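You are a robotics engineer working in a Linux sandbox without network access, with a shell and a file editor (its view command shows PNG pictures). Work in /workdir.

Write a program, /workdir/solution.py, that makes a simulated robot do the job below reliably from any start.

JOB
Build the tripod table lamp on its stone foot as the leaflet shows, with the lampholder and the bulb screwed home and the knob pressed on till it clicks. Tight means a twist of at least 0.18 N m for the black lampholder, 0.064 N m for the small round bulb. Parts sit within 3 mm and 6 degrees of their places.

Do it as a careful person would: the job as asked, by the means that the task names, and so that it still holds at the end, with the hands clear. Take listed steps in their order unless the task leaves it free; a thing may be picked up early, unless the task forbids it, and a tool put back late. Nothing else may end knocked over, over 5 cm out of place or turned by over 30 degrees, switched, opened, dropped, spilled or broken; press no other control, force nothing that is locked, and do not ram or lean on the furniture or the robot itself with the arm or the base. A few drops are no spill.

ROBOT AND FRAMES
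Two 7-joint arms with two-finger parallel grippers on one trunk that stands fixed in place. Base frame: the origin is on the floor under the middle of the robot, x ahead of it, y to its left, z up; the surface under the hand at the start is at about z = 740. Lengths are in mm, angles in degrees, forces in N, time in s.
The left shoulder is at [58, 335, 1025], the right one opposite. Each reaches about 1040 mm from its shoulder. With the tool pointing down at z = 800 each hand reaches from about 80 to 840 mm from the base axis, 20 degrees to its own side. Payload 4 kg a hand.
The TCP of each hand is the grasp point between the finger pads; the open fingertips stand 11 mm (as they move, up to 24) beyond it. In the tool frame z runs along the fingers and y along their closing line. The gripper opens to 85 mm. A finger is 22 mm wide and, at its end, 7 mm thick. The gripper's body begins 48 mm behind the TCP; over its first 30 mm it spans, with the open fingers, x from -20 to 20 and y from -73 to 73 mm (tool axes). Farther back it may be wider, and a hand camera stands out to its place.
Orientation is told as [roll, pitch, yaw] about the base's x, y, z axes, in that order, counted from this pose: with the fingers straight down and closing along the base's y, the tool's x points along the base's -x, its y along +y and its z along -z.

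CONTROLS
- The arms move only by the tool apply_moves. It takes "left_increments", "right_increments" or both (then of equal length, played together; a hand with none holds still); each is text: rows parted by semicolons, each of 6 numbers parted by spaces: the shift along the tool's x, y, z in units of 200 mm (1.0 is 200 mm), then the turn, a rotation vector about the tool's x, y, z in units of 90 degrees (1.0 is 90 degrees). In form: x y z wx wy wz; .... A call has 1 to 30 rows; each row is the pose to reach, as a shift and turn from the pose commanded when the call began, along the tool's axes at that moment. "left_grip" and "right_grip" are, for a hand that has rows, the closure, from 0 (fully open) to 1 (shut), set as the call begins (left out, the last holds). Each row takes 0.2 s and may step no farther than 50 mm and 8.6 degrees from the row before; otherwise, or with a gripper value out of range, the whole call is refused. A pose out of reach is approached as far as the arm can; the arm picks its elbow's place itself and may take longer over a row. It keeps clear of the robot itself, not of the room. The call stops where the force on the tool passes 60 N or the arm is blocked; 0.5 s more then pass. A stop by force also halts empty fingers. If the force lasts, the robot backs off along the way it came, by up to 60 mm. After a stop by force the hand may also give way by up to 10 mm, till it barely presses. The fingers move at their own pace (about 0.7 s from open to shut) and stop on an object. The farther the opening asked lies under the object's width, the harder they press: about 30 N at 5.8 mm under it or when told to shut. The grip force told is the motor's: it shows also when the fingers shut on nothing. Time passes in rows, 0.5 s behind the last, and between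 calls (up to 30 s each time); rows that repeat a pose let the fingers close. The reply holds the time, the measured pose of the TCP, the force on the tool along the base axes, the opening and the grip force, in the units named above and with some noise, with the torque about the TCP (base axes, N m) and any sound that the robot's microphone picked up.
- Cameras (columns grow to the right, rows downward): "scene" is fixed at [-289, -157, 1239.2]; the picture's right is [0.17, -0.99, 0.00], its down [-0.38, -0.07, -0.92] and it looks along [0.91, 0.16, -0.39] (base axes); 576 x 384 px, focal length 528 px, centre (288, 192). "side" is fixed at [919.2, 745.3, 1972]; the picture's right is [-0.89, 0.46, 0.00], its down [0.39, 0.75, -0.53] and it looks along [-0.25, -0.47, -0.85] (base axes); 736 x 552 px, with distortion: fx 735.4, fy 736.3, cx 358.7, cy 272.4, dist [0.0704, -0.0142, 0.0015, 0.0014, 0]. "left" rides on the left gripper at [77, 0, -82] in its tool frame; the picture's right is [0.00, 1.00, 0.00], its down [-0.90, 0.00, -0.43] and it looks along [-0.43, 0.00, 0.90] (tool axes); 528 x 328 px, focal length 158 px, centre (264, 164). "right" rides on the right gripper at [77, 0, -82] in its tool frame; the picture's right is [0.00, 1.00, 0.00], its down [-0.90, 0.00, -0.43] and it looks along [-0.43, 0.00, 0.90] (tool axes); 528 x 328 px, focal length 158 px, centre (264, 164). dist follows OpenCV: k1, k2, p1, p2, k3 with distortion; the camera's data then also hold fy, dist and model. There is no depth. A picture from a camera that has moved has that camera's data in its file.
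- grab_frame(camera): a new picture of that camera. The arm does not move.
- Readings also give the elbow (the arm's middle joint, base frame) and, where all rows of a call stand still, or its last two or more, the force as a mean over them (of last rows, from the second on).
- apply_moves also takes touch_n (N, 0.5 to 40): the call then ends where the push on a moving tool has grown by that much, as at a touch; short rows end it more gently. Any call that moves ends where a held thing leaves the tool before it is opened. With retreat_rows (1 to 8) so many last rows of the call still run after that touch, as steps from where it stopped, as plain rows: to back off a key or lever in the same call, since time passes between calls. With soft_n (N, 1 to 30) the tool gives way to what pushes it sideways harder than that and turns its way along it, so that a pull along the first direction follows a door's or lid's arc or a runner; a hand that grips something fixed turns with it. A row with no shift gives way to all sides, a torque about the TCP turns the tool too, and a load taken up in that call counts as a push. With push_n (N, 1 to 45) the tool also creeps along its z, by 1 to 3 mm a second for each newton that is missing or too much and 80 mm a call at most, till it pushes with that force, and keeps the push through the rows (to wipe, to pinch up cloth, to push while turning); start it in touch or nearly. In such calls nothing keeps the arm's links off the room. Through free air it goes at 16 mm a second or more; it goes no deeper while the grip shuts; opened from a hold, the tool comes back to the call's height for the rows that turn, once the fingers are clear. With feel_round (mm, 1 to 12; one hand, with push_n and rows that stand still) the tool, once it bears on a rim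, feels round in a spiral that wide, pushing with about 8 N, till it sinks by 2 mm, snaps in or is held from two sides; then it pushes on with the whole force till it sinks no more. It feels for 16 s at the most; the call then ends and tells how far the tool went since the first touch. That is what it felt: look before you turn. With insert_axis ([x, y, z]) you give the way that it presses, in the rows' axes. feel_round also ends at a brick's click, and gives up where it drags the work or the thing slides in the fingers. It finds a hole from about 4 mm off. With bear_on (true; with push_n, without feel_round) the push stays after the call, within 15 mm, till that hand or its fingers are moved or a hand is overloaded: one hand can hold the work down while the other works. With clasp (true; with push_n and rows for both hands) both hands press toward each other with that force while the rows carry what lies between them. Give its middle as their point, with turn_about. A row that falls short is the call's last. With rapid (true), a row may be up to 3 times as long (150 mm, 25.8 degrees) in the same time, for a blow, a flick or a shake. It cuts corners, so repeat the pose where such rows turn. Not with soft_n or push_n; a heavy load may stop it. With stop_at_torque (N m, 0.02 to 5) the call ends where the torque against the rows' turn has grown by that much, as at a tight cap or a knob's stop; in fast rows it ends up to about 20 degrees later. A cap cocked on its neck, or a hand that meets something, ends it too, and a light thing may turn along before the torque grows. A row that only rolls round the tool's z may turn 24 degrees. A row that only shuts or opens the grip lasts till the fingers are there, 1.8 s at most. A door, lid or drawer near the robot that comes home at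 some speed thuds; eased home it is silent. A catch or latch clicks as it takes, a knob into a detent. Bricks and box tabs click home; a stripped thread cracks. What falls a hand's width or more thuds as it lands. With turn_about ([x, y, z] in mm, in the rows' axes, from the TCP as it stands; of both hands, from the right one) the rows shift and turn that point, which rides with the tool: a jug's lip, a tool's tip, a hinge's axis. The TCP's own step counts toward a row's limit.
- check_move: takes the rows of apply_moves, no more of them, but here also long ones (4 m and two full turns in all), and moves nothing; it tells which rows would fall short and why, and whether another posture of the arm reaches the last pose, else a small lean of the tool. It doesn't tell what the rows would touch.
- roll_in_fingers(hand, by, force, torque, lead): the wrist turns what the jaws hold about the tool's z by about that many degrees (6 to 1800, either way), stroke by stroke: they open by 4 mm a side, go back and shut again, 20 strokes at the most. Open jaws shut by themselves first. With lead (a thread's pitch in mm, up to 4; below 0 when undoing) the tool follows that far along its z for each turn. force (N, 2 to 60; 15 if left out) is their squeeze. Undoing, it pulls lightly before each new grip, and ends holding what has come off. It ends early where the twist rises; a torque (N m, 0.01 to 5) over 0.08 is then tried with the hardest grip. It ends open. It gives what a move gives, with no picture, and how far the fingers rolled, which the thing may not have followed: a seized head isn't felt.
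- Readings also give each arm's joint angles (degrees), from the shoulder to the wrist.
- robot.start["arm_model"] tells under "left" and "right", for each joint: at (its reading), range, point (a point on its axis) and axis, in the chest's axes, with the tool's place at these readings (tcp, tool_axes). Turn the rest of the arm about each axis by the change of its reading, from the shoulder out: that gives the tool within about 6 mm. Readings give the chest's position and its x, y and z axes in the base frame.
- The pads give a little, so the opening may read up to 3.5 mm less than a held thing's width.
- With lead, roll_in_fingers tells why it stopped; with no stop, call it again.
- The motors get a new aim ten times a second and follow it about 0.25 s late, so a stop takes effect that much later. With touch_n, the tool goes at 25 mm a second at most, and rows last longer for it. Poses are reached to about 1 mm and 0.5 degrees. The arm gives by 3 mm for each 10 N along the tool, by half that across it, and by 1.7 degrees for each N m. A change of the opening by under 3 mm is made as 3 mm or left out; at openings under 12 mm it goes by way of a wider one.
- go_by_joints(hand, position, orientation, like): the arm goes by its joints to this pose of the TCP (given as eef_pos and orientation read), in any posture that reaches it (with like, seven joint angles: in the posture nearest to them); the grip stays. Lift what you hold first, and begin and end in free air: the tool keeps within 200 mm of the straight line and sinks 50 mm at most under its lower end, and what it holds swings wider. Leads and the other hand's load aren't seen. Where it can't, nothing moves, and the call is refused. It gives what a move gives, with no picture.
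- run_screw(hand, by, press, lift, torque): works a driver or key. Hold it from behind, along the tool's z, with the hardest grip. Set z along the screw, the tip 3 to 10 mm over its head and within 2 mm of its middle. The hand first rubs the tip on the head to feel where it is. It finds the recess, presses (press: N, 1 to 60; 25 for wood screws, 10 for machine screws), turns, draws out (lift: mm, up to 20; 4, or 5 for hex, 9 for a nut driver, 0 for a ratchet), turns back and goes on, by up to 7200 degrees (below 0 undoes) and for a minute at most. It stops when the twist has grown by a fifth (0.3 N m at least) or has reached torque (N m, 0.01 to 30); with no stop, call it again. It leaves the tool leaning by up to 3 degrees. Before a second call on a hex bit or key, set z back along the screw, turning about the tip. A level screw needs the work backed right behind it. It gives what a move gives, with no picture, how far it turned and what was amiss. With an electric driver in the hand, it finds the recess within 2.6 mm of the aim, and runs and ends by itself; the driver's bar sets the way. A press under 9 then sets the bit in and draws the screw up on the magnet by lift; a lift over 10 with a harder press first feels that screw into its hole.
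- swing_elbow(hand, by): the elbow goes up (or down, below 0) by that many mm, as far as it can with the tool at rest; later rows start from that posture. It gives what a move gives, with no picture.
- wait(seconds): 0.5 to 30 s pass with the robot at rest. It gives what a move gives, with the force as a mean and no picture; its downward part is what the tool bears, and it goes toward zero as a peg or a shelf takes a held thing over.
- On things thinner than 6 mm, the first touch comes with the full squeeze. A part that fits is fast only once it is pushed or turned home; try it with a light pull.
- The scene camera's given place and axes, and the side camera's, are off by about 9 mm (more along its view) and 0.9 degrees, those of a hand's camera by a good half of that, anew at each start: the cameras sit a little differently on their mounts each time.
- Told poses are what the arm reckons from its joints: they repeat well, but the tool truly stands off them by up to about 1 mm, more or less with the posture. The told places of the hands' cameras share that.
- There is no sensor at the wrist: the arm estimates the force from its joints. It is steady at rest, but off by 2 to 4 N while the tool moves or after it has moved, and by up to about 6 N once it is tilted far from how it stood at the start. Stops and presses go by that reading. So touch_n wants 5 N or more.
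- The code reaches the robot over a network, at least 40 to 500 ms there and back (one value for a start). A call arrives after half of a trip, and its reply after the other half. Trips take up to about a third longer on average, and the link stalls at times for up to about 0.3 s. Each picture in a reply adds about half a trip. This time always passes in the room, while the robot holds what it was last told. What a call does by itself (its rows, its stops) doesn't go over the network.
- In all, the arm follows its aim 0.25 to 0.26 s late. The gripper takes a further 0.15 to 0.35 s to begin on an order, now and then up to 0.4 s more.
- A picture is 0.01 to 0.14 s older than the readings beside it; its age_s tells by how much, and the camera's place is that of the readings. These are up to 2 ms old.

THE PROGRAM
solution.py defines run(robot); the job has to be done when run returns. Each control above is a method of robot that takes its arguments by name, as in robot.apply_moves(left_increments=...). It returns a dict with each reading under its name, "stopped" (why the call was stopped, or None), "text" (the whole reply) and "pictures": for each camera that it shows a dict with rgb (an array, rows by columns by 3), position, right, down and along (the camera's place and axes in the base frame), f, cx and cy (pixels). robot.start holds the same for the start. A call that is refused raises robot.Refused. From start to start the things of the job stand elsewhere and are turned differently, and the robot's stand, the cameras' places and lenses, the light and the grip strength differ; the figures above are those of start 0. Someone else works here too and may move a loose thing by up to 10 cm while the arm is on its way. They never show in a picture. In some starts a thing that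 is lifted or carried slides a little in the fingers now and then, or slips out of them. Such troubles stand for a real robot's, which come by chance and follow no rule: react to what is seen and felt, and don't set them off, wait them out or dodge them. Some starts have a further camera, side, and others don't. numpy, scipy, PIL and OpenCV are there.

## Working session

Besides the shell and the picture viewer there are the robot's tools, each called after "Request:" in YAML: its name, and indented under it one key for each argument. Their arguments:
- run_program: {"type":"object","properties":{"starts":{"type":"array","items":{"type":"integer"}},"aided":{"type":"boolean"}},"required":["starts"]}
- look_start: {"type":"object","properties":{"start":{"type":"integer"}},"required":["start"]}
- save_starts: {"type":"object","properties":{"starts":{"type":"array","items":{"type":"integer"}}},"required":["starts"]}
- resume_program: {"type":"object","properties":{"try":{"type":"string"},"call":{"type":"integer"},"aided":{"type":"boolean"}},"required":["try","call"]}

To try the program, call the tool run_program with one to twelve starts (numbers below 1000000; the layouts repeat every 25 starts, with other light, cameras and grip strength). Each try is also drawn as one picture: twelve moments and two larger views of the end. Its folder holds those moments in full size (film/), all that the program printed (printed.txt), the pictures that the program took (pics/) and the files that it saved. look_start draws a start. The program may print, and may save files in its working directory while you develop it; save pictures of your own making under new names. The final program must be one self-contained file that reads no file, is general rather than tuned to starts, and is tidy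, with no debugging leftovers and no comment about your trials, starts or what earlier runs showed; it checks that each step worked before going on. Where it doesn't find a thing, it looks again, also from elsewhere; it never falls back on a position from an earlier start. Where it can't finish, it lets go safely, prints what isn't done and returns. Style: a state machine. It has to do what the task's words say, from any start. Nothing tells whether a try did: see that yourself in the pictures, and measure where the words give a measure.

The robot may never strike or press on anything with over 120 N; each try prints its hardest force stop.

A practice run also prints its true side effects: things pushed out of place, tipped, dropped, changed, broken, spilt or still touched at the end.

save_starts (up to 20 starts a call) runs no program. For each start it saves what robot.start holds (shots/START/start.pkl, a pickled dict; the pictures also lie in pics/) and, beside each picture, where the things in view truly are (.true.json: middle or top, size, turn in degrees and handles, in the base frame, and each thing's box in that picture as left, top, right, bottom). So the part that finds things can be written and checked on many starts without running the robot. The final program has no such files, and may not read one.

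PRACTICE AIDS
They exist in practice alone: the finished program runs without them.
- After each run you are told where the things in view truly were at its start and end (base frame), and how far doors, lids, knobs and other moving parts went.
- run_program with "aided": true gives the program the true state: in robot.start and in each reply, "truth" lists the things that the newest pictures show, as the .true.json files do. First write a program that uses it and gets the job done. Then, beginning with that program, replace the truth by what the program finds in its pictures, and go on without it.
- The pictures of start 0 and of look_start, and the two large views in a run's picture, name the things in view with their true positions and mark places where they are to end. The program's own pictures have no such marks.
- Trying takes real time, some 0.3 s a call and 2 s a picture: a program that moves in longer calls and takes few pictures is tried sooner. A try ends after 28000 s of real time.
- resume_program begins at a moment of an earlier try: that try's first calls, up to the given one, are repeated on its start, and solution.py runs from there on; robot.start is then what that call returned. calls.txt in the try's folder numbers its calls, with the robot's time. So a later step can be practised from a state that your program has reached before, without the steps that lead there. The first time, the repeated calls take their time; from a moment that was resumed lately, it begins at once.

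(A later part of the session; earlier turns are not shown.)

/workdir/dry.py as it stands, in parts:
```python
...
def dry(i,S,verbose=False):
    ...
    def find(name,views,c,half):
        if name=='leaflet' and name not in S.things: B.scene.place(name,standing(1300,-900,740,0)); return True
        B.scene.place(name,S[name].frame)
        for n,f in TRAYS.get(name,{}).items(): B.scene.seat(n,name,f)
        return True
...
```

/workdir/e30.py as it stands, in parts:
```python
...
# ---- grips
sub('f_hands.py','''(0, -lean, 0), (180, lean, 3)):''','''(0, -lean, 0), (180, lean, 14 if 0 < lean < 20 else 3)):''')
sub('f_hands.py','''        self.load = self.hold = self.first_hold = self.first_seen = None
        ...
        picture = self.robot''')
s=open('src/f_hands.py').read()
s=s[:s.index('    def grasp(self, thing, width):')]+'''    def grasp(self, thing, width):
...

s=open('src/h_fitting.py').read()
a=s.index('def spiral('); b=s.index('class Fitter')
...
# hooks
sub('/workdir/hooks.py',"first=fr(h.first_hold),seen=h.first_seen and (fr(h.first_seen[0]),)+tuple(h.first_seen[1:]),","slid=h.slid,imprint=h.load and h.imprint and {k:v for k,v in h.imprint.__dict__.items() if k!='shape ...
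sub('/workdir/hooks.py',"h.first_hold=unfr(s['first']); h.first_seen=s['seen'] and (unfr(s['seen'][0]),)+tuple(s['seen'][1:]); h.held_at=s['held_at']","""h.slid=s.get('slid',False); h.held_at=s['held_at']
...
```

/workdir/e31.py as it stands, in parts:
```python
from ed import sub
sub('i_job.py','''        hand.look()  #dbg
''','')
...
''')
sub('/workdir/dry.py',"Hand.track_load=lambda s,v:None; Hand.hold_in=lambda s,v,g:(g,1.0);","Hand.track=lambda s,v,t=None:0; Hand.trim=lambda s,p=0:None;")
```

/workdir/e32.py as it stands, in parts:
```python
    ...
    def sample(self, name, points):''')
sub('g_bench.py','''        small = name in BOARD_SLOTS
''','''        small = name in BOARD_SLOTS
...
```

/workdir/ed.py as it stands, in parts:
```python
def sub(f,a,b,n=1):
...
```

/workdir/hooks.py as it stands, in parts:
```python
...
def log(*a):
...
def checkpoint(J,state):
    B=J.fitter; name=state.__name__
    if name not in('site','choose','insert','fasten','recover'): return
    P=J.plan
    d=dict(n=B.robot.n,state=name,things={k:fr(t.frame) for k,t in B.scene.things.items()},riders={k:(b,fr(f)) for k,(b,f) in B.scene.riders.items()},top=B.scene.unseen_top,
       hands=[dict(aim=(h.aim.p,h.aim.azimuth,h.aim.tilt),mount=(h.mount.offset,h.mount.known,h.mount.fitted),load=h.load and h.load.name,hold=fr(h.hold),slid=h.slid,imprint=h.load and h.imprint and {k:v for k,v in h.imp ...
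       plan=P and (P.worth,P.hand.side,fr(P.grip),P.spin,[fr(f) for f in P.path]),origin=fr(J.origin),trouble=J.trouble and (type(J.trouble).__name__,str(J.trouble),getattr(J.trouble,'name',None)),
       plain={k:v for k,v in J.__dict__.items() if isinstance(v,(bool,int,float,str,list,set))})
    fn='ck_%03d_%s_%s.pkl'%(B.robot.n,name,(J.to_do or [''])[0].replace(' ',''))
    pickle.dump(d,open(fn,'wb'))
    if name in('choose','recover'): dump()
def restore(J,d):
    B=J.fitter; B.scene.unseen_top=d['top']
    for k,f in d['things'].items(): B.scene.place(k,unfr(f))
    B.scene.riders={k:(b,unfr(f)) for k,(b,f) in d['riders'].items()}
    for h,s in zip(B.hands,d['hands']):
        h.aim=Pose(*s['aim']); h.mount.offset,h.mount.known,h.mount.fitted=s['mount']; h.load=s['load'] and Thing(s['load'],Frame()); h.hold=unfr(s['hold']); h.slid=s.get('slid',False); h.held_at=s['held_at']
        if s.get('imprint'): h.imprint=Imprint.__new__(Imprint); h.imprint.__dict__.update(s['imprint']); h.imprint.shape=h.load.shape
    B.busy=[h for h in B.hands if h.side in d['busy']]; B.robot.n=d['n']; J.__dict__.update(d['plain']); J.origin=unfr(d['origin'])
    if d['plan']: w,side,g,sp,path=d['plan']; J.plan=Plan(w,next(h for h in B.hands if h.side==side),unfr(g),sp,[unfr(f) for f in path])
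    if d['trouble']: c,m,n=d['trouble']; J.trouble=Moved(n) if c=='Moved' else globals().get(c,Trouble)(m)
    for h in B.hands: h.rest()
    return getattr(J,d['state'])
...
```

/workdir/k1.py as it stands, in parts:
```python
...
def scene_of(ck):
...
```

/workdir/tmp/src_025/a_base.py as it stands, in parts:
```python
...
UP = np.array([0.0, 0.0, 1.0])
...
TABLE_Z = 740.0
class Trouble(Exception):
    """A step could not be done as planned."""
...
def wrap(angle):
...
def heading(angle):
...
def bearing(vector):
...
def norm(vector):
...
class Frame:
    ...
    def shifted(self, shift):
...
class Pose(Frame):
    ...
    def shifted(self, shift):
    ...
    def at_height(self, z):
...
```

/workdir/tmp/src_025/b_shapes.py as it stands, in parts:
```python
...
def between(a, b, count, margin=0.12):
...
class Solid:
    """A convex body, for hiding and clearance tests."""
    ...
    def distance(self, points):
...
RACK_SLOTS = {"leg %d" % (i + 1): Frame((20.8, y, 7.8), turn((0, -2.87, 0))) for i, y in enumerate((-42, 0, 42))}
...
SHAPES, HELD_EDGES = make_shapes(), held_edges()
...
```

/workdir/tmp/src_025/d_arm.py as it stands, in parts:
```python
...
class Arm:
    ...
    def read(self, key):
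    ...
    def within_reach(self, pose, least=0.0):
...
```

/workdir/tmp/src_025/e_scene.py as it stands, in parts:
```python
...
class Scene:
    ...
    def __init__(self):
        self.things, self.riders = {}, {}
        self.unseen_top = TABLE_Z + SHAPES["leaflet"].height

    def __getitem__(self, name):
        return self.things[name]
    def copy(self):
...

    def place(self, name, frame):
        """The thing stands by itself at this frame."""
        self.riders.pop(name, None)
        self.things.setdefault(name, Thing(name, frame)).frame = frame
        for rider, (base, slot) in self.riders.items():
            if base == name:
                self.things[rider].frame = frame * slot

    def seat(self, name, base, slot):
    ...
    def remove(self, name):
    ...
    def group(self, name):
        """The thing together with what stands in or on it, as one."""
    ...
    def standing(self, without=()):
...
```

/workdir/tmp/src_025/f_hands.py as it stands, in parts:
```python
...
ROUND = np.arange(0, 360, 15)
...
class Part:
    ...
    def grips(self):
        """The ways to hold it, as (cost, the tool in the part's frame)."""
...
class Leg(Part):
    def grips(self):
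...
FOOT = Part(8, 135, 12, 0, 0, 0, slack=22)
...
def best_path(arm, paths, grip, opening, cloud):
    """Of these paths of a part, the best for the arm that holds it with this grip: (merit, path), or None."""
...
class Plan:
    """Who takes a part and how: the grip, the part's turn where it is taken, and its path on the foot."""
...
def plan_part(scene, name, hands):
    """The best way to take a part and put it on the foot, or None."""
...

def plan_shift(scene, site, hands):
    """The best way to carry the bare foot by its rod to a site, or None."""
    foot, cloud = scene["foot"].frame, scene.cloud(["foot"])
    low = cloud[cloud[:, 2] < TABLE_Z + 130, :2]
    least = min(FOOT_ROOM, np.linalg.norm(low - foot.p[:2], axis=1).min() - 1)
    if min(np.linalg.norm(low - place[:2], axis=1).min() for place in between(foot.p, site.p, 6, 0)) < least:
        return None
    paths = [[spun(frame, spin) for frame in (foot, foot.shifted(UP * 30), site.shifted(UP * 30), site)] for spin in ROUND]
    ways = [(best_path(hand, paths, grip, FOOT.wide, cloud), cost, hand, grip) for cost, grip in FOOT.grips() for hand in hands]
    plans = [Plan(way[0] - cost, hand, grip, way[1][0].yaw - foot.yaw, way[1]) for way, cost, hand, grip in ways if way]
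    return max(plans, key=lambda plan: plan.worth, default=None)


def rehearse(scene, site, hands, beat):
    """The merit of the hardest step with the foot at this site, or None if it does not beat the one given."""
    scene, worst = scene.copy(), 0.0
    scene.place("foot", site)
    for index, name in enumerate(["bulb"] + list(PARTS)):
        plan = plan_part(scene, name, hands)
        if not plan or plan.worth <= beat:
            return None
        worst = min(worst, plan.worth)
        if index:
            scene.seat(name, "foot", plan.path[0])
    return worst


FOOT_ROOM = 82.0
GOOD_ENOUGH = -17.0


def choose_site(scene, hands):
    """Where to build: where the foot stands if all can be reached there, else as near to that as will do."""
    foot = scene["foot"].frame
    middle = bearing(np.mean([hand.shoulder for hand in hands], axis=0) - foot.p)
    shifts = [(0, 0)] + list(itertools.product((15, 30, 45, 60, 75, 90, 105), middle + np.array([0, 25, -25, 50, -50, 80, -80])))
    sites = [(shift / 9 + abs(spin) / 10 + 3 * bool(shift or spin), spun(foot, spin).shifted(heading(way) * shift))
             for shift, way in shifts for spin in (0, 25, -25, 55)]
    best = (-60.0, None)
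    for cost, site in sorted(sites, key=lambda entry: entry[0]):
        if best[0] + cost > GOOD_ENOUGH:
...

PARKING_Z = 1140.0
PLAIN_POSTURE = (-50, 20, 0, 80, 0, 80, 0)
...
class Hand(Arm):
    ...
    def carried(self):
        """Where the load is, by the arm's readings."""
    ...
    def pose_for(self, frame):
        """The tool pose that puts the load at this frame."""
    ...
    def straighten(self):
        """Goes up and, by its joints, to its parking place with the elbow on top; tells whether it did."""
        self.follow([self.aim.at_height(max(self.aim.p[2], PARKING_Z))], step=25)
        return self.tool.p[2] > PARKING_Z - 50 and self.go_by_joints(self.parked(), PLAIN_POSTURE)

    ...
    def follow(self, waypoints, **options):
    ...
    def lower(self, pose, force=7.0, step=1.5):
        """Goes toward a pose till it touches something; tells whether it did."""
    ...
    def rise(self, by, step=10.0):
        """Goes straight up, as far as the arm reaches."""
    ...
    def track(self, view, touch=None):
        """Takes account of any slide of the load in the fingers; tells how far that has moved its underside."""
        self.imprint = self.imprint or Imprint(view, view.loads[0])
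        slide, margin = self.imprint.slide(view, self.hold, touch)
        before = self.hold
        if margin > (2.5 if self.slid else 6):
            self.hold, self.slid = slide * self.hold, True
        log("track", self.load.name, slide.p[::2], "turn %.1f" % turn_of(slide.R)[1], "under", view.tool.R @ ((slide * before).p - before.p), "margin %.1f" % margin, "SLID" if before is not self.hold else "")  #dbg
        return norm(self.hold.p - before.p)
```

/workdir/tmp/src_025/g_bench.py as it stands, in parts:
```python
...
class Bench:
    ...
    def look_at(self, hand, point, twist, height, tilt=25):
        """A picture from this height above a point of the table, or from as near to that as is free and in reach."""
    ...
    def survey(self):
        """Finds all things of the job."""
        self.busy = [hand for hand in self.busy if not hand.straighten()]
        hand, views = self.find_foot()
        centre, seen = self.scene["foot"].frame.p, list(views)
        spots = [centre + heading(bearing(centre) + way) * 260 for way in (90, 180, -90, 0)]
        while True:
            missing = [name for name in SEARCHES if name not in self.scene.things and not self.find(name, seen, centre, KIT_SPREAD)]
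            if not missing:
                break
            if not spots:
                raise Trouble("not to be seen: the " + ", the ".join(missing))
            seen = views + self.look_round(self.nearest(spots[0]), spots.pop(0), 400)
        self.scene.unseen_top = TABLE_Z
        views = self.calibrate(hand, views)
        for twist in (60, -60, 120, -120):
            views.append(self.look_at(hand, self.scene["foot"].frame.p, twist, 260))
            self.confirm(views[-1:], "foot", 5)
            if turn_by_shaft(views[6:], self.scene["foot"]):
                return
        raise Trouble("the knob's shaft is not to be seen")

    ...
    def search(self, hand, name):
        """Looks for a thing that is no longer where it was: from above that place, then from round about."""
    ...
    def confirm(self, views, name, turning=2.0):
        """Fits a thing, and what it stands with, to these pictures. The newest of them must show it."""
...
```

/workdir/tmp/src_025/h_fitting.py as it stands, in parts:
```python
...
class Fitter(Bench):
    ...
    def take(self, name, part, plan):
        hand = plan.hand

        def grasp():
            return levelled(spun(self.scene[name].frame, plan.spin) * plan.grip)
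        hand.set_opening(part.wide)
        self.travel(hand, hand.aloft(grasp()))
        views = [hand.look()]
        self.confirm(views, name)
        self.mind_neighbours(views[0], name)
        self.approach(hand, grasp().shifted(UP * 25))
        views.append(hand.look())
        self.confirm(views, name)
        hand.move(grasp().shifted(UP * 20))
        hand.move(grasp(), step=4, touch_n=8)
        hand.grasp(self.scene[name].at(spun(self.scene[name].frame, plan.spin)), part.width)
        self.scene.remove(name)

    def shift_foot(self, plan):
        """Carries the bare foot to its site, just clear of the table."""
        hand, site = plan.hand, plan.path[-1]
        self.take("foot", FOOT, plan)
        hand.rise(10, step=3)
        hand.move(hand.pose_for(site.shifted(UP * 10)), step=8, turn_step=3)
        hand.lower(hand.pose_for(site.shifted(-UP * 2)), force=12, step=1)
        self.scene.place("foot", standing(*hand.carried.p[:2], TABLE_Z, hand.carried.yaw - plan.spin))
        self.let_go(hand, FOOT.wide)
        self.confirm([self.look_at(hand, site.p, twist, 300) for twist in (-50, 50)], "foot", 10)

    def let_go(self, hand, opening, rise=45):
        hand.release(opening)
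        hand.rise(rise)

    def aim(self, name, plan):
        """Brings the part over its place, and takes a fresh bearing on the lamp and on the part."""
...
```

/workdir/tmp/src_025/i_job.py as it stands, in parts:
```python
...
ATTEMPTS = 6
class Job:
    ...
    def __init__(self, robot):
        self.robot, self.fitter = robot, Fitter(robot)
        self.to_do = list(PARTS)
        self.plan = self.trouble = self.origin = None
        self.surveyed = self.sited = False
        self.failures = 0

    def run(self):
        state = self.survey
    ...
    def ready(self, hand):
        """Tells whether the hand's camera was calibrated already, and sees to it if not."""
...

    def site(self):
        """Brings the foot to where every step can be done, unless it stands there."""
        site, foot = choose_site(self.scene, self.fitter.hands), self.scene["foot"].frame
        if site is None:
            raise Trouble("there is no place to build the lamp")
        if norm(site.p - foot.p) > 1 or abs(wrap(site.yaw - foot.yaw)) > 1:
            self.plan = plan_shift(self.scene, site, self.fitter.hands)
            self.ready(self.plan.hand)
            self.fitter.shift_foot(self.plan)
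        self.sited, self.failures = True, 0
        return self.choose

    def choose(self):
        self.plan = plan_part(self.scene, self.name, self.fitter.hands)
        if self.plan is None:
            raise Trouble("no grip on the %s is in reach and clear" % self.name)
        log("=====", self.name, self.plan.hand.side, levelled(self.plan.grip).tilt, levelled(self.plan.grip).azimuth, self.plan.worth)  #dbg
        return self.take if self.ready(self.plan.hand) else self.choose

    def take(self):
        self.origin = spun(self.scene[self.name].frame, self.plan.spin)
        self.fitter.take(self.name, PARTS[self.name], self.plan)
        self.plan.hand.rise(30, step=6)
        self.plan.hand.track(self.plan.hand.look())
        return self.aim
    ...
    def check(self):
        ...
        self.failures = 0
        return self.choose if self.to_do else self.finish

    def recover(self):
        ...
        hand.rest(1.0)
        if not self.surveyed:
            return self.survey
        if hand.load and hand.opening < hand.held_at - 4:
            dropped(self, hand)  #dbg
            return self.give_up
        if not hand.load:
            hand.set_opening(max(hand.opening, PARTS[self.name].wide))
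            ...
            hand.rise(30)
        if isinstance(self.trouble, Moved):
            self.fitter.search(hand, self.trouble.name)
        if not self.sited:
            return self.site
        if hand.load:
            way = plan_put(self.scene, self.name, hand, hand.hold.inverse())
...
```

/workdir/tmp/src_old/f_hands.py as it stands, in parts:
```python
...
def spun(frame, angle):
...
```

```bash
cd /workdir && cat > e34.py <<'EOF'
from ed import sub
sub('f_hands.py','if margin > (2.5 if self.slid else 6):','if margin > (3 if self.slid or touch else 5):')
s=open('src/f_hands.py').read()
a=s.index('def plan_shift('); b=s.index('PARKING_Z =')
s=s[:a]+'''def plan_shift(scene, site, hands):
    """The best way to carry the foot by its rod to a site, or None."""
    foot, cloud = scene["foot"].frame, scene.cloud(["foot"])
    swing = wrap(site.yaw - foot.yaw)
    way = [spun(foot, swing * share).shifted((site.p - foot.p) * share + UP * 30) for share in np.linspace(0, 1, int(abs(swing) / 30) + 2)]
    paths = [[spun(frame, spin) for frame in (foot, *way, site)] for spin in ROUND]
    ways = [(best_path(hand, paths, grip, FOOT.wide, cloud), cost, hand, grip) for cost, grip in FOOT.grips() for hand in hands]
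    plans = [Plan(way[0] - cost, hand, grip, way[1][0].yaw - foot.yaw, way[1]) for way, cost, hand, grip in ways if way]
    return max(plans, key=lambda plan: plan.worth, default=None)


def rehearse(scene, site, hands, names, beat):
    """The merit of the hardest of these steps with the foot at this site, or None if it does not beat the one given."""
    scene, worst = scene.copy(), 0.0
    scene.place("foot", site)
    for name, for_good in [(name, False) for name in names if name == "bulb"] + [(name, True) for name in names]:
        plan = plan_part(scene, name, hands)
        if not plan or plan.worth <= beat:
            return None
        worst = min(worst, plan.worth)
        if for_good:
            scene.seat(name, "foot", plan.path[0])
    return worst


FOOT_ROOM = 82.0
SITE_SHIFTS, SITE_WAYS = (15, 30, 45, 60, 80, 100, 120, 145, 170), np.array([0, 25, -25, 50, -50, 80, -80])
SITE_SPINS = (0, 25, -25, 55, -55, 90, -90, 120, -120, 150, -150)


def sites(scene, hands):
    """Where the foot can be put, as (cost, frame): toward the robot, on the table, and with a free straight way there."""
    foot = scene.group("foot")
    start, cloud = foot.frame.p, scene.cloud(foot.members)
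    yield 0.0, foot.frame
    if not plan_shift(scene, foot.frame, hands):
        return
    low = cloud[cloud[:, 2] < TABLE_Z + 130, :2]
    middle = bearing(np.mean([hand.shoulder for hand in hands], axis=0) - start)
    for shift in [0 * UP] + [heading(way) * length for length in SITE_SHIFTS for way in middle + SITE_WAYS]:
        gaps = [np.linalg.norm(low - place[:2], axis=1).min() for place in between(start, start + shift, 12, 0)]
        if min(gaps) > min(FOOT_ROOM, gaps[0] - 1) and scene.ground.distance(start + shift) < max(-60, scene.ground.distance(start) + 1):
            for spin in SITE_SPINS[:None if foot.members & set(RACK_SLOTS) else 5]:
                if spin or shift.any():
                    yield 3 + norm(shift) / 9 + abs(spin) / 10, spun(foot.frame, spin).shifted(shift)


def choose_site(scene, hands, names, good_enough):
    """Where to do these steps: where the foot stands if that is good enough, else as near to it as will do; or None."""
    best = (-70.0, None)
    for cost, site in sorted(sites(scene, hands), key=lambda entry: entry[0]):
        if best[0] + cost > good_enough:
            break
        worst = rehearse(scene, site, hands, names, best[0] + cost + 0.5)
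        if worst is not None and (not cost or plan_shift(scene, site, hands)):
            best = (worst - cost, site)
            log("site", cost, site.p - scene["foot"].frame.p, wrap(site.yaw - scene["foot"].frame.yaw), worst, len(names))  #dbg
    return best[1]


'''+s[b:]
open('src/f_hands.py','w').write(s)
sub('f_hands.py','''        self.follow([self.aim.at_height(max(self.aim.p[2], PARKING_Z))], step=25)
''','''        self.follow([self.within_reach(self.aim.at_height(z)) for z in np.arange(PARKING_Z, self.aim.p[2], -25)[::-1]], step=30)
''')
sub('e_scene.py','''        self.unseen_top = TABLE_Z + SHAPES["leaflet"].height
''','''        self.unseen_top = TABLE_Z + SHAPES["leaflet"].height
        self.ground = None
''')
sub('e_scene.py','''    def place(self, name, frame):''','''    def mark_ground(self):
        """Takes it that all things have been seen, and that there is table between them."""
        outline = self.cloud() * (1, 1, 0)
        self.unseen_top, self.ground = TABLE_Z, Solid(np.vstack([outline, outline + UP * 2 * TABLE_Z]))

    def place(self, name, frame):''')
sub('g_bench.py','''        self.scene.unseen_top = TABLE_Z
''','''        self.scene.mark_ground()
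''')
s=open('src/h_fitting.py').read()
a=s.index('    def shift_foot('); b=s.index('    def let_go(')
s=s[:a]+'''    def shift_foot(self, plan):
        """Carries the foot to its site, just clear of the table, and looks where it has come to stand."""
        hand = plan.hand
        self.take("foot", FOOT, plan)
        hand.load = None
        hand.rise(10, step=3)
        for frame in plan.path[2:-1]:
            if hand.follow([hand.pose_for(frame.shifted(-UP * 20))], step=8, turn_step=3):
                break
        hand.lower(hand.aim.shifted(-UP * 12), force=12, step=1)
        self.scene.place("foot", standing(*hand.carried.p[:2], TABLE_Z, hand.carried.yaw - plan.spin))
        self.let_go(hand, FOOT.wide)
        self.confirm([self.look_at(hand, self.scene["foot"].frame.p, twist, 300) for twist in (-50, 50)], "foot", 10)

'''+s[b:]
open('src/h_fitting.py','w').write(s)
sub('h_fitting.py','''        self.scene.remove(name)
''','')
s=open('src/i_job.py').read()
a=s.index('    def site(self):'); b=s.index('    def choose(self')
s=s[:a]+'''    def site(self):
        """Brings the foot to where all the remaining steps can be done, or else the next one, unless it stands there."""
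        scene, hands, good_enough = self.scene, self.fitter.hands, -17 - 8 * self.shifts
        site = choose_site(scene, hands, self.to_do, good_enough)
        self.sited = site is scene["foot"].frame
        site = site or choose_site(scene, hands, self.to_do[:1], good_enough)
        if site is None or self.shifts > ATTEMPTS:
            raise Trouble("there is no place to fit the %s" % self.name)
        if site is scene["foot"].frame:
            self.shifts = 0
            return self.choose
        self.plan = plan_shift(scene, site, hands)
        if self.ready(self.plan.hand):
            self.shifts += 1
            self.fitter.shift_foot(self.plan)
        return self.site

'''+s[b:]
open('src/i_job.py','w').write(s)
sub('i_job.py','''        self.failures = 0

    def run''','''        self.failures = self.shifts = 0

    def run''')
sub('i_job.py','''        if self.plan is None:
            raise Trouble("no grip on the %s is in reach and clear" % self.name)
''','''        if self.plan is None:
            return self.site
''')
sub('i_job.py','''        self.plan.hand.rise(30, step=6)
''','''        self.scene.remove(self.name)
        self.plan.hand.rise(30, step=6)
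''')
sub('i_job.py','''        return self.choose if self.to_do else self.finish''','''        return self.finish if not self.to_do else self.choose if self.sited else self.site''')
sub('i_job.py','''        if not self.surveyed:
            return self.survey
        if hand.load and''','''        if hand.load and''')
sub('i_job.py','''        if isinstance(self.trouble, Moved):
            self.fitter.search(hand, self.trouble.name)
        if not self.sited:
            return self.site
''','''        if not self.surveyed:
            return self.survey
        if isinstance(self.trouble, Moved):
            self.fitter.search(hand, self.trouble.name)
            self.sited &= self.trouble.name != "foot"
''')
sub('i_job.py','''else self.choose

    def finish''','''else self.choose if self.sited else self.site

    def finish''')
sub('/workdir/hooks.py',"top=B.scene.unseen_top,","top=B.scene.unseen_top,ground=B.scene.ground and B.scene.ground.corners,")
sub('/workdir/hooks.py',"B.scene.unseen_top=d['top']","B.scene.unseen_top=d['top']; B.scene.ground=None if d.get('ground') is None else Solid(d['ground'])")
sub('/workdir/dry.py',"B.scene.place(name,standing(1300,-900,740,0))","B.scene.place(name,standing(1300,-500,740,180))")
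EOF
python3 e34.py; sed -n '/def recover/,/def finish/p' src/i_job.py; cat > dry3.py <<'EOF'
from dry import *
from k1 import scene_of
for r in sys.argv[1:]:
    S=scene_of(sorted(glob.glob('runs/'+r+'/ck_*_site_*'))[0]); dry(int(r.split('start')[1])%25,S,True)
EOF
python3 dry3.py 025_start115 | grep -v "^offset\|^try\|^grasp\|^check\|^cal\|^rolled\|^rim\|^mount"
```

```text
    def recover(self):
        """Gets clear, looks again for what has moved, and takes the work up where it stands."""
        hand = (self.fitter.busy or self.fitter.hands)[0]
        hand.rest(1.0)
        if hand.load and hand.opening < hand.held_at - 4:
            dropped(self, hand)  #dbg
            return self.give_up
        if not hand.load:
            hand.set_opening(max(hand.opening, PARTS[self.name].wide))
        if "fell short" in str(self.trouble) or "blocked" in str(self.trouble):
            hand.reset_aim()
            hand.rise(30)
            self.fitter.park(hand)
        else:
            hand.rise(30)
        if not self.surveyed:
            return self.survey
        if isinstance(self.trouble, Moved):
            self.fitter.search(hand, self.trouble.name)
            self.sited &= self.trouble.name != "foot"
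        if hand.load:
            way = plan_put(self.scene, self.name, hand, hand.hold.inverse())
            if way is None:
                return self.give_up
            self.plan.path = way[1]
            return self.aim
        return self.check if self.scene.base_of(self.name) == "foot" else self.choose if self.sited else self.site

    def finish(self):
overview [749.9  -12.64 740.  ] [1.]
site 16.333333333333336 [-109.67  -48.72    0.  ] 0.0 -22.72128135869116 13
site 19.11111111111111 [-132.51  -58.87    0.  ] 0.0 -14.054797608294155 13
site 0.0 [0. 0. 0.] 0.0 -14.054843782447364 13
===== knob right 14.999999999999998 0.0 -12.24867195467857
===== leg 1 right 25.000000000000004 180.0 -10.864789831349796
===== leg 2 left -25.000000000000004 0.0 -11.720883382076824
===== leg 2 left -25.000000000000004 0.0 -8.720883382076824
===== leg 3 right 25.000000000000004 180.0 -13.667499749823811
===== collar right 35.0 0.0 -7.333875440958346
===== bead left 25.000000000000004 0.0 -12.402572161943315
===== sleeve left 14.999999999999998 0.0 -13.5526418865131
===== cup left 25.000000000000004 0.0 -1.0842033926111094
===== holder right 0.0 0.0 -2.737145323912836
===== cover left 25.000000000000004 0.0 -4.628210877639187
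===== bulb right 0.0 0.0 -1.449857494446472
===== tube right 25.000000000000004 0.0 -1.260482318497564
===== shade right 25.000000000000004 0.0 -2.25471803681563
The lamp is built.
15 left [] [] calls 372 sim 731s cpu 26s foot moved 145 0
```

```bash
cd /workdir; ls; wc -l src/*; ls runs | tail -8
```

```text
build.py
col.py
dev.py
dry.py
dry2.py
dry3.py
e1.py
e2.py
e3.py
e30.py
e31.py
e32.py
e33.py
e34.py
e4.py
ed.py
f1.py
f2.py
f3.py
fit0.py
g1.py
g2.py
g3.py
g4.py
g5.py
g6.py
g7.py
g8.py
h1.py
h2.py
h3.py
h4.py
h5.py
h6.py
hooks.py
k1.py
k2.py
k3.py
k4.py
l1.py
l2.py
l3.py
lg.sh
lib0.py
m1.py
m2.py
m3.py
m4.py
m5.py
m6.py
m7.py
m8.py
m9.py
mock.py
mont.py
n1.py
n2.py
n3.py
n4.py
n5.py
pics
runs
shots
show.py
sm.py
solution.py
src
start0
tmp
tr.sh
truth.py
x1.py
x2.py
x3.py
x4.py
x5.py
x6.py
x7.py
  118 src/a_base.py
  348 src/b_shapes.py
  381 src/c_vision.py
  175 src/d_arm.py
  146 src/e_scene.py
  311 src/f_hands.py
  208 src/g_bench.py
  165 src/h_fitting.py
  148 src/i_job.py
 2000 total
024_start112
024_start117
025_start103
025_start108
025_start112
025_start115
025_start117
025_start123
```

```bash
cd /workdir; cat src/i_job.py
```

```text
# ---------------------------------------------------------------- the job

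ATTEMPTS = 6


class Job:
    """The state machine. Each state is a method that gives the next one; a Trouble leads to `recover`."""

    def __init__(self, robot):
        self.robot, self.fitter = robot, Fitter(robot)
        self.to_do = list(PARTS)
        self.plan = self.trouble = self.origin = None
        self.surveyed = self.sited = False
        self.failures = self.shifts = 0

    def run(self):
        state = self.survey
        while state:
            TAG[0] = state.__name__ + " " + (self.to_do or [""])[0]  #dbg
            checkpoint(self, state)  #dbg
            try:
                state = state()
            except (Trouble, self.robot.Refused) as trouble:
                log("TROUBLE", trouble)  #dbg
                self.trouble, self.failures = trouble, self.failures + 1
                state = None if state == self.give_up else self.recover if self.failures < ATTEMPTS else self.give_up

    @property
    def scene(self):
        return self.fitter.scene

    @property
    def name(self):
        return self.to_do[0]

    def ready(self, hand):
        """Tells whether the hand's camera was calibrated already, and sees to it if not."""
        was_fitted = hand.mount.fitted
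        if not was_fitted:
            self.fitter.calibrate(hand)
        return was_fitted

    def survey(self):
        self.fitter.survey()
        self.surveyed, self.failures = True, 0
        return self.site

    def site(self):
        """Brings the foot to where all the remaining steps can be done, or else the next one, unless it stands there."""
        scene, hands, good_enough = self.scene, self.fitter.hands, -17 - 8 * self.shifts
        site = choose_site(scene, hands, self.to_do, good_enough)
        self.sited = site is scene["foot"].frame
        site = site or choose_site(scene, hands, self.to_do[:1], good_enough)
        if site is None or self.shifts > ATTEMPTS:
            raise Trouble("there is no place to fit the %s" % self.name)
        if site is scene["foot"].frame:
            self.shifts = 0
            return self.choose
        self.plan = plan_shift(scene, site, hands)
        if self.ready(self.plan.hand):
            self.shifts += 1
            self.fitter.shift_foot(self.plan)
        return self.site

    def choose(self):
        self.plan = plan_part(self.scene, self.name, self.fitter.hands)
        if self.plan is None:
            return self.site
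        log("=====", self.name, self.plan.hand.side, levelled(self.plan.grip).tilt, levelled(self.plan.grip).azimuth, self.plan.worth)  #dbg
        return self.take if self.ready(self.plan.hand) else self.choose

    def take(self):
        self.origin = spun(self.scene[self.name].frame, self.plan.spin)
        self.fitter.take(self.name, PARTS[self.name], self.plan)
        self.scene.remove(self.name)
        self.plan.hand.rise(30, step=6)
        self.plan.hand.track(self.plan.hand.look())
        return self.aim

    def aim(self):
        self.fitter.aim(self.name, self.plan)
        return self.insert

    def insert(self):
        part, hand = PARTS[self.name], self.plan.hand
        hand.clicked = False
        mouth = (self.scene["foot"].frame * self.plan.path[0]).shifted(UP * (part.mouth - part.seat))
        self.fitter.insert(hand, mouth, part.mouth - part.rest)
        return self.fasten

    def fasten(self):
        if self.name in THREADS:
            self.fitter.screw(self.name, self.plan)
        else:
            self.fitter.leave(self.name, self.plan)
        if self.name == "knob":
            self.fitter.press_knob(self.plan.hand)
        return self.check

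    def check(self):
        self.fitter.check(self.name, self.plan.hand)
        self.to_do.pop(0)
        self.failures = 0
        return self.finish if not self.to_do else self.choose if self.sited else self.site

    def recover(self):
        """Gets clear, looks again for what has moved, and takes the work up where it stands."""
        hand = (self.fitter.busy or self.fitter.hands)[0]
        hand.rest(1.0)
        if hand.load and hand.opening < hand.held_at - 4:
            dropped(self, hand)  #dbg
            return self.give_up
        if not hand.load:
            hand.set_opening(max(hand.opening, PARTS[self.name].wide))
        if "fell short" in str(self.trouble) or "blocked" in str(self.trouble):
            hand.reset_aim()
            hand.rise(30)
            self.fitter.park(hand)
        else:
            hand.rise(30)
        if not self.surveyed:
            return self.survey
        if isinstance(self.trouble, Moved):
            self.fitter.search(hand, self.trouble.name)
            self.sited &= self.trouble.name != "foot"
        if hand.load:
            way = plan_put(self.scene, self.name, hand, hand.hold.inverse())
            if way is None:
                return self.give_up
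            self.plan.path = way[1]
            return self.aim
        return self.check if self.scene.base_of(self.name) == "foot" else self.choose if self.sited else self.site

    def finish(self):
        for hand in self.fitter.busy:
            self.fitter.cross(hand, hand.parked())
        print("The lamp is built.")

    def give_up(self):
        print("Not done: %s (%s)." % (", ".join(self.to_do), self.trouble))
        for hand in self.fitter.busy:
            self.fitter.cross(hand, hand.parked())


def run(robot):
    Job(robot).run()
```

```bash
cd /workdir; cat src/h_fitting.py
```

```text
# ---------------------------------------------------------------- fitting the parts

KNOB_HEIGHT = 16.0
PROBES = 26
TIGHT = "the twist at the wrist rose"


def spiral(way, stretch, pitch=0.95):
    """Offsets to try round an aim, the likeliest first, where the doubt is so many times greater along this bearing."""
    points = np.array([((i + j % 2 / 2) * pitch, j * 0.866 * pitch, 0) for i in range(-9, 10) for j in range(-5, 6)])
    order = np.argsort(np.hypot(points[:, 0] / stretch, points[:, 1]), kind="stable")
    return list(standing(0, 0, 0, way).out(points[order]))


class Fitter(Bench):
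    """Takes the parts and puts them together."""

    def take(self, name, part, plan):
        hand = plan.hand

        def grasp():
            return levelled(spun(self.scene[name].frame, plan.spin) * plan.grip)
        hand.set_opening(part.wide)
        self.travel(hand, hand.aloft(grasp()))
        views = [hand.look()]
        self.confirm(views, name)
        self.mind_neighbours(views[0], name)
        self.approach(hand, grasp().shifted(UP * 25))
        views.append(hand.look())
        self.confirm(views, name)
        hand.move(grasp().shifted(UP * 20))
        hand.move(grasp(), step=4, touch_n=8)
        hand.grasp(self.scene[name].at(spun(self.scene[name].frame, plan.spin)), part.width)

    def shift_foot(self, plan):
        """Carries the foot to its site, just clear of the table, and looks where it has come to stand."""
        hand = plan.hand
        self.take("foot", FOOT, plan)
        hand.load = None
        hand.rise(10, step=3)
        for frame in plan.path[2:-1]:
            if hand.follow([hand.pose_for(frame.shifted(-UP * 20))], step=8, turn_step=3):
                break
        hand.lower(hand.aim.shifted(-UP * 12), force=12, step=1)
        self.scene.place("foot", standing(*hand.carried.p[:2], TABLE_Z, hand.carried.yaw - plan.spin))
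        self.let_go(hand, FOOT.wide)
        self.confirm([self.look_at(hand, self.scene["foot"].frame.p, twist, 300) for twist in (-50, 50)], "foot", 10)

    def let_go(self, hand, opening, rise=45):
        hand.release(opening)
        hand.rise(rise)

    def aim(self, name, plan):
        """Brings the part over its place, and takes a fresh bearing on the lamp and on the part."""
        hand = plan.hand

        def hover():
            return hand.pose_for(self.scene["foot"].frame * plan.path[-1])
        self.travel(hand, hand.aloft(hover().shifted(-heading(hover().azimuth) * (120 if PARTS[name].width > 50 else 60))))
        views = [hand.look()]
        self.confirm(views, "foot")
        self.mind_neighbours(views[0], "foot")
        for _ in range(3):
            self.approach(hand, hover())
            views.append(hand.look())
            if hand.track(views[-1]) < 1.2:
                break
        self.confirm(views, "foot")
        hand.move(*[hand.pose_for(self.scene["foot"].frame * frame) for frame in plan.path[:0:-1]], touch_n=10)

    def probe(self, hand, mouth, depth):
        """Comes down on the mouth, free of the arm's own small errors, and goes on till it touches; gives the level then."""
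        force, pace = (5.5, 0.6) if hand.load.kind == "leg" else (7.0, 1.0)
        for above, step in ((10, 3.0), (6, 2.0), (3, 1.5)):
            if hand.lower(hand.pose_for(mouth.shifted(UP * above)), step=step):
                return hand.level
            hand.trim(hand.hold.p)
        for down, step in ((min(depth, 7), pace), (depth - 9, 3.0), (depth, 1.5)):
            goal = hand.pose_for(mouth.shifted(-UP * down))
            if goal.p[2] < hand.aim.p[2] - 0.5 and hand.lower(goal, force if step < 1 else 7.0, step):
                break
        return hand.level

    def insert(self, hand, mouth, gap):
        """Feels the load into a place that lies this gap below its mouth, trying round the aim where it meets a rim."""
        nominal = mouth.p[2] - TABLE_Z
        offsets, rims = [], []
        for _ in range(PROBES):
            if not offsets:
                offsets, rims = spiral(hand.aim.azimuth, 2.2 if hand.slid else 1.01), [nominal] * 2
                if gap < 6:
                    rims = [self.probe(hand, mouth.shifted(heading(hand.aim.azimuth + 90) * 4.5), 6)] * 2
                    log("rim", rims[0])  #dbg
                    hand.rise(8, step=3)
            log("offset", offsets[0][:2])  #dbg
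            level = self.probe(hand, mouth.shifted(offsets.pop(0)), gap + 5)
            log("try", hand.load.name, "level %.1f" % level, "off", (hand.carried.p - mouth.p)[:2], "F", hand.force)  #dbg
            if level < np.median(rims[-3:]) - gap + min(6, 0.45 * gap):
                return
            on_rim = -4 < level - nominal < 10
            touch = (hand.tool, mouth.p[2] - 0.5) if on_rim else None
            rims += [level] if on_rim else []
            hand.rise(max(4.0, nominal + 12 - level), step=4)
            if hand.track(hand.look(), touch) > 1.2:
                offsets = []
        raise Trouble("the %s does not go in" % hand.load.name)

    def leave(self, name, plan):
        """Lets go of a part that is in its place, and draws the hand clear."""
        hand, part = plan.hand, PARTS[name]
        self.scene.seat(name, "foot", plan.path[0])
        if part is LEG:
            hand.release(17)
            out = self.scene[name].frame.R[:, 0]
            hand.move(hand.aim.shifted(out * 4 + UP * 12), hand.aim.shifted(out * 10 + UP * 45), step=8)
        else:
            self.let_go(hand, part.wide, 30)

    def press_knob(self, hand):
        """Presses the knob with the edge of the shut fingers till it clicks."""
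        hand.set_opening(0)
        edge = hand.aim.R @ (2 - PAD_HALF, 0, finger_tip(0))
        on_top = Pose(self.scene["knob"].frame.p + UP * KNOB_HEIGHT - edge, hand.aim.azimuth, hand.aim.tilt)
        for step in (1.5, 3.0, 4.5):
            hand.move(on_top.shifted(UP * 14), on_top.shifted(UP * 5), step=5)
            hand.lower(on_top.shifted(-UP * 25), force=38, step=step)
            note(hand, "pressed")  #dbg
            hand.move(on_top.shifted(UP * 25), step=8)
            if hand.clicked:
                return
        raise Trouble("the knob does not click")

    def screw(self, name, plan):
        """Turns a part that sits on its thread till it is tight."""
        hand, part, (lead, torque) = plan.hand, PARTS[name], THREADS[name]
        expected, rolled = 360 * (part.rest - part.seat) / lead, 0.0
        self.scene.seat(name, "foot", plan.path[0])
        if hand.slid:
            hand.release(part.wide)
            hand.move(levelled(self.scene[name].frame.shifted(UP * (part.rest - part.seat)) * plan.grip), step=2, turn_step=2)
        hand.load, tight = None, False
        while not tight and rolled < 2 * expected:
            hand.reply = self.robot.roll_in_fingers(hand=hand.side, by=720, force=20, torque=torque, lead=lead)
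            rolled += max(1.0, float(re.search(r"fingers rolled: (-?[\d.]+)", hand.reply["text"]).group(1)))
            tight = TIGHT in (hand.reply["stopped"] or "")
            log("rolled", rolled, hand.reply["stopped"], hand.tool.p)  #dbg
        hand.aim = hand.measured()
        self.let_go(hand, max(part.wide, hand.opening))
        hand.reset_aim()
        if not tight or rolled < 0.5 * expected:
            raise Trouble("the %s has not been screwed home" % name)

    def check(self, name, hand):
        """Looks whether the part stands in its place on the lamp."""
        scene = self.scene
        self.travel(hand, hand.aloft(hand.aim))
        views = [hand.look()]
        self.confirm(views, "foot", 6 if name in THREADS else 2)
        thing = scene[name].at(scene[name].frame)
        fit(views, {thing: (1, 1, 3, 2, 2, 2)}, (3, 2, 1.5), scene.standing())
        share, count = support(views, thing, scene.standing())
        off = scene[name].frame.inverse() * thing.frame
        log("check", name, off.p, turn_of(off.R), share, count)  #dbg
```

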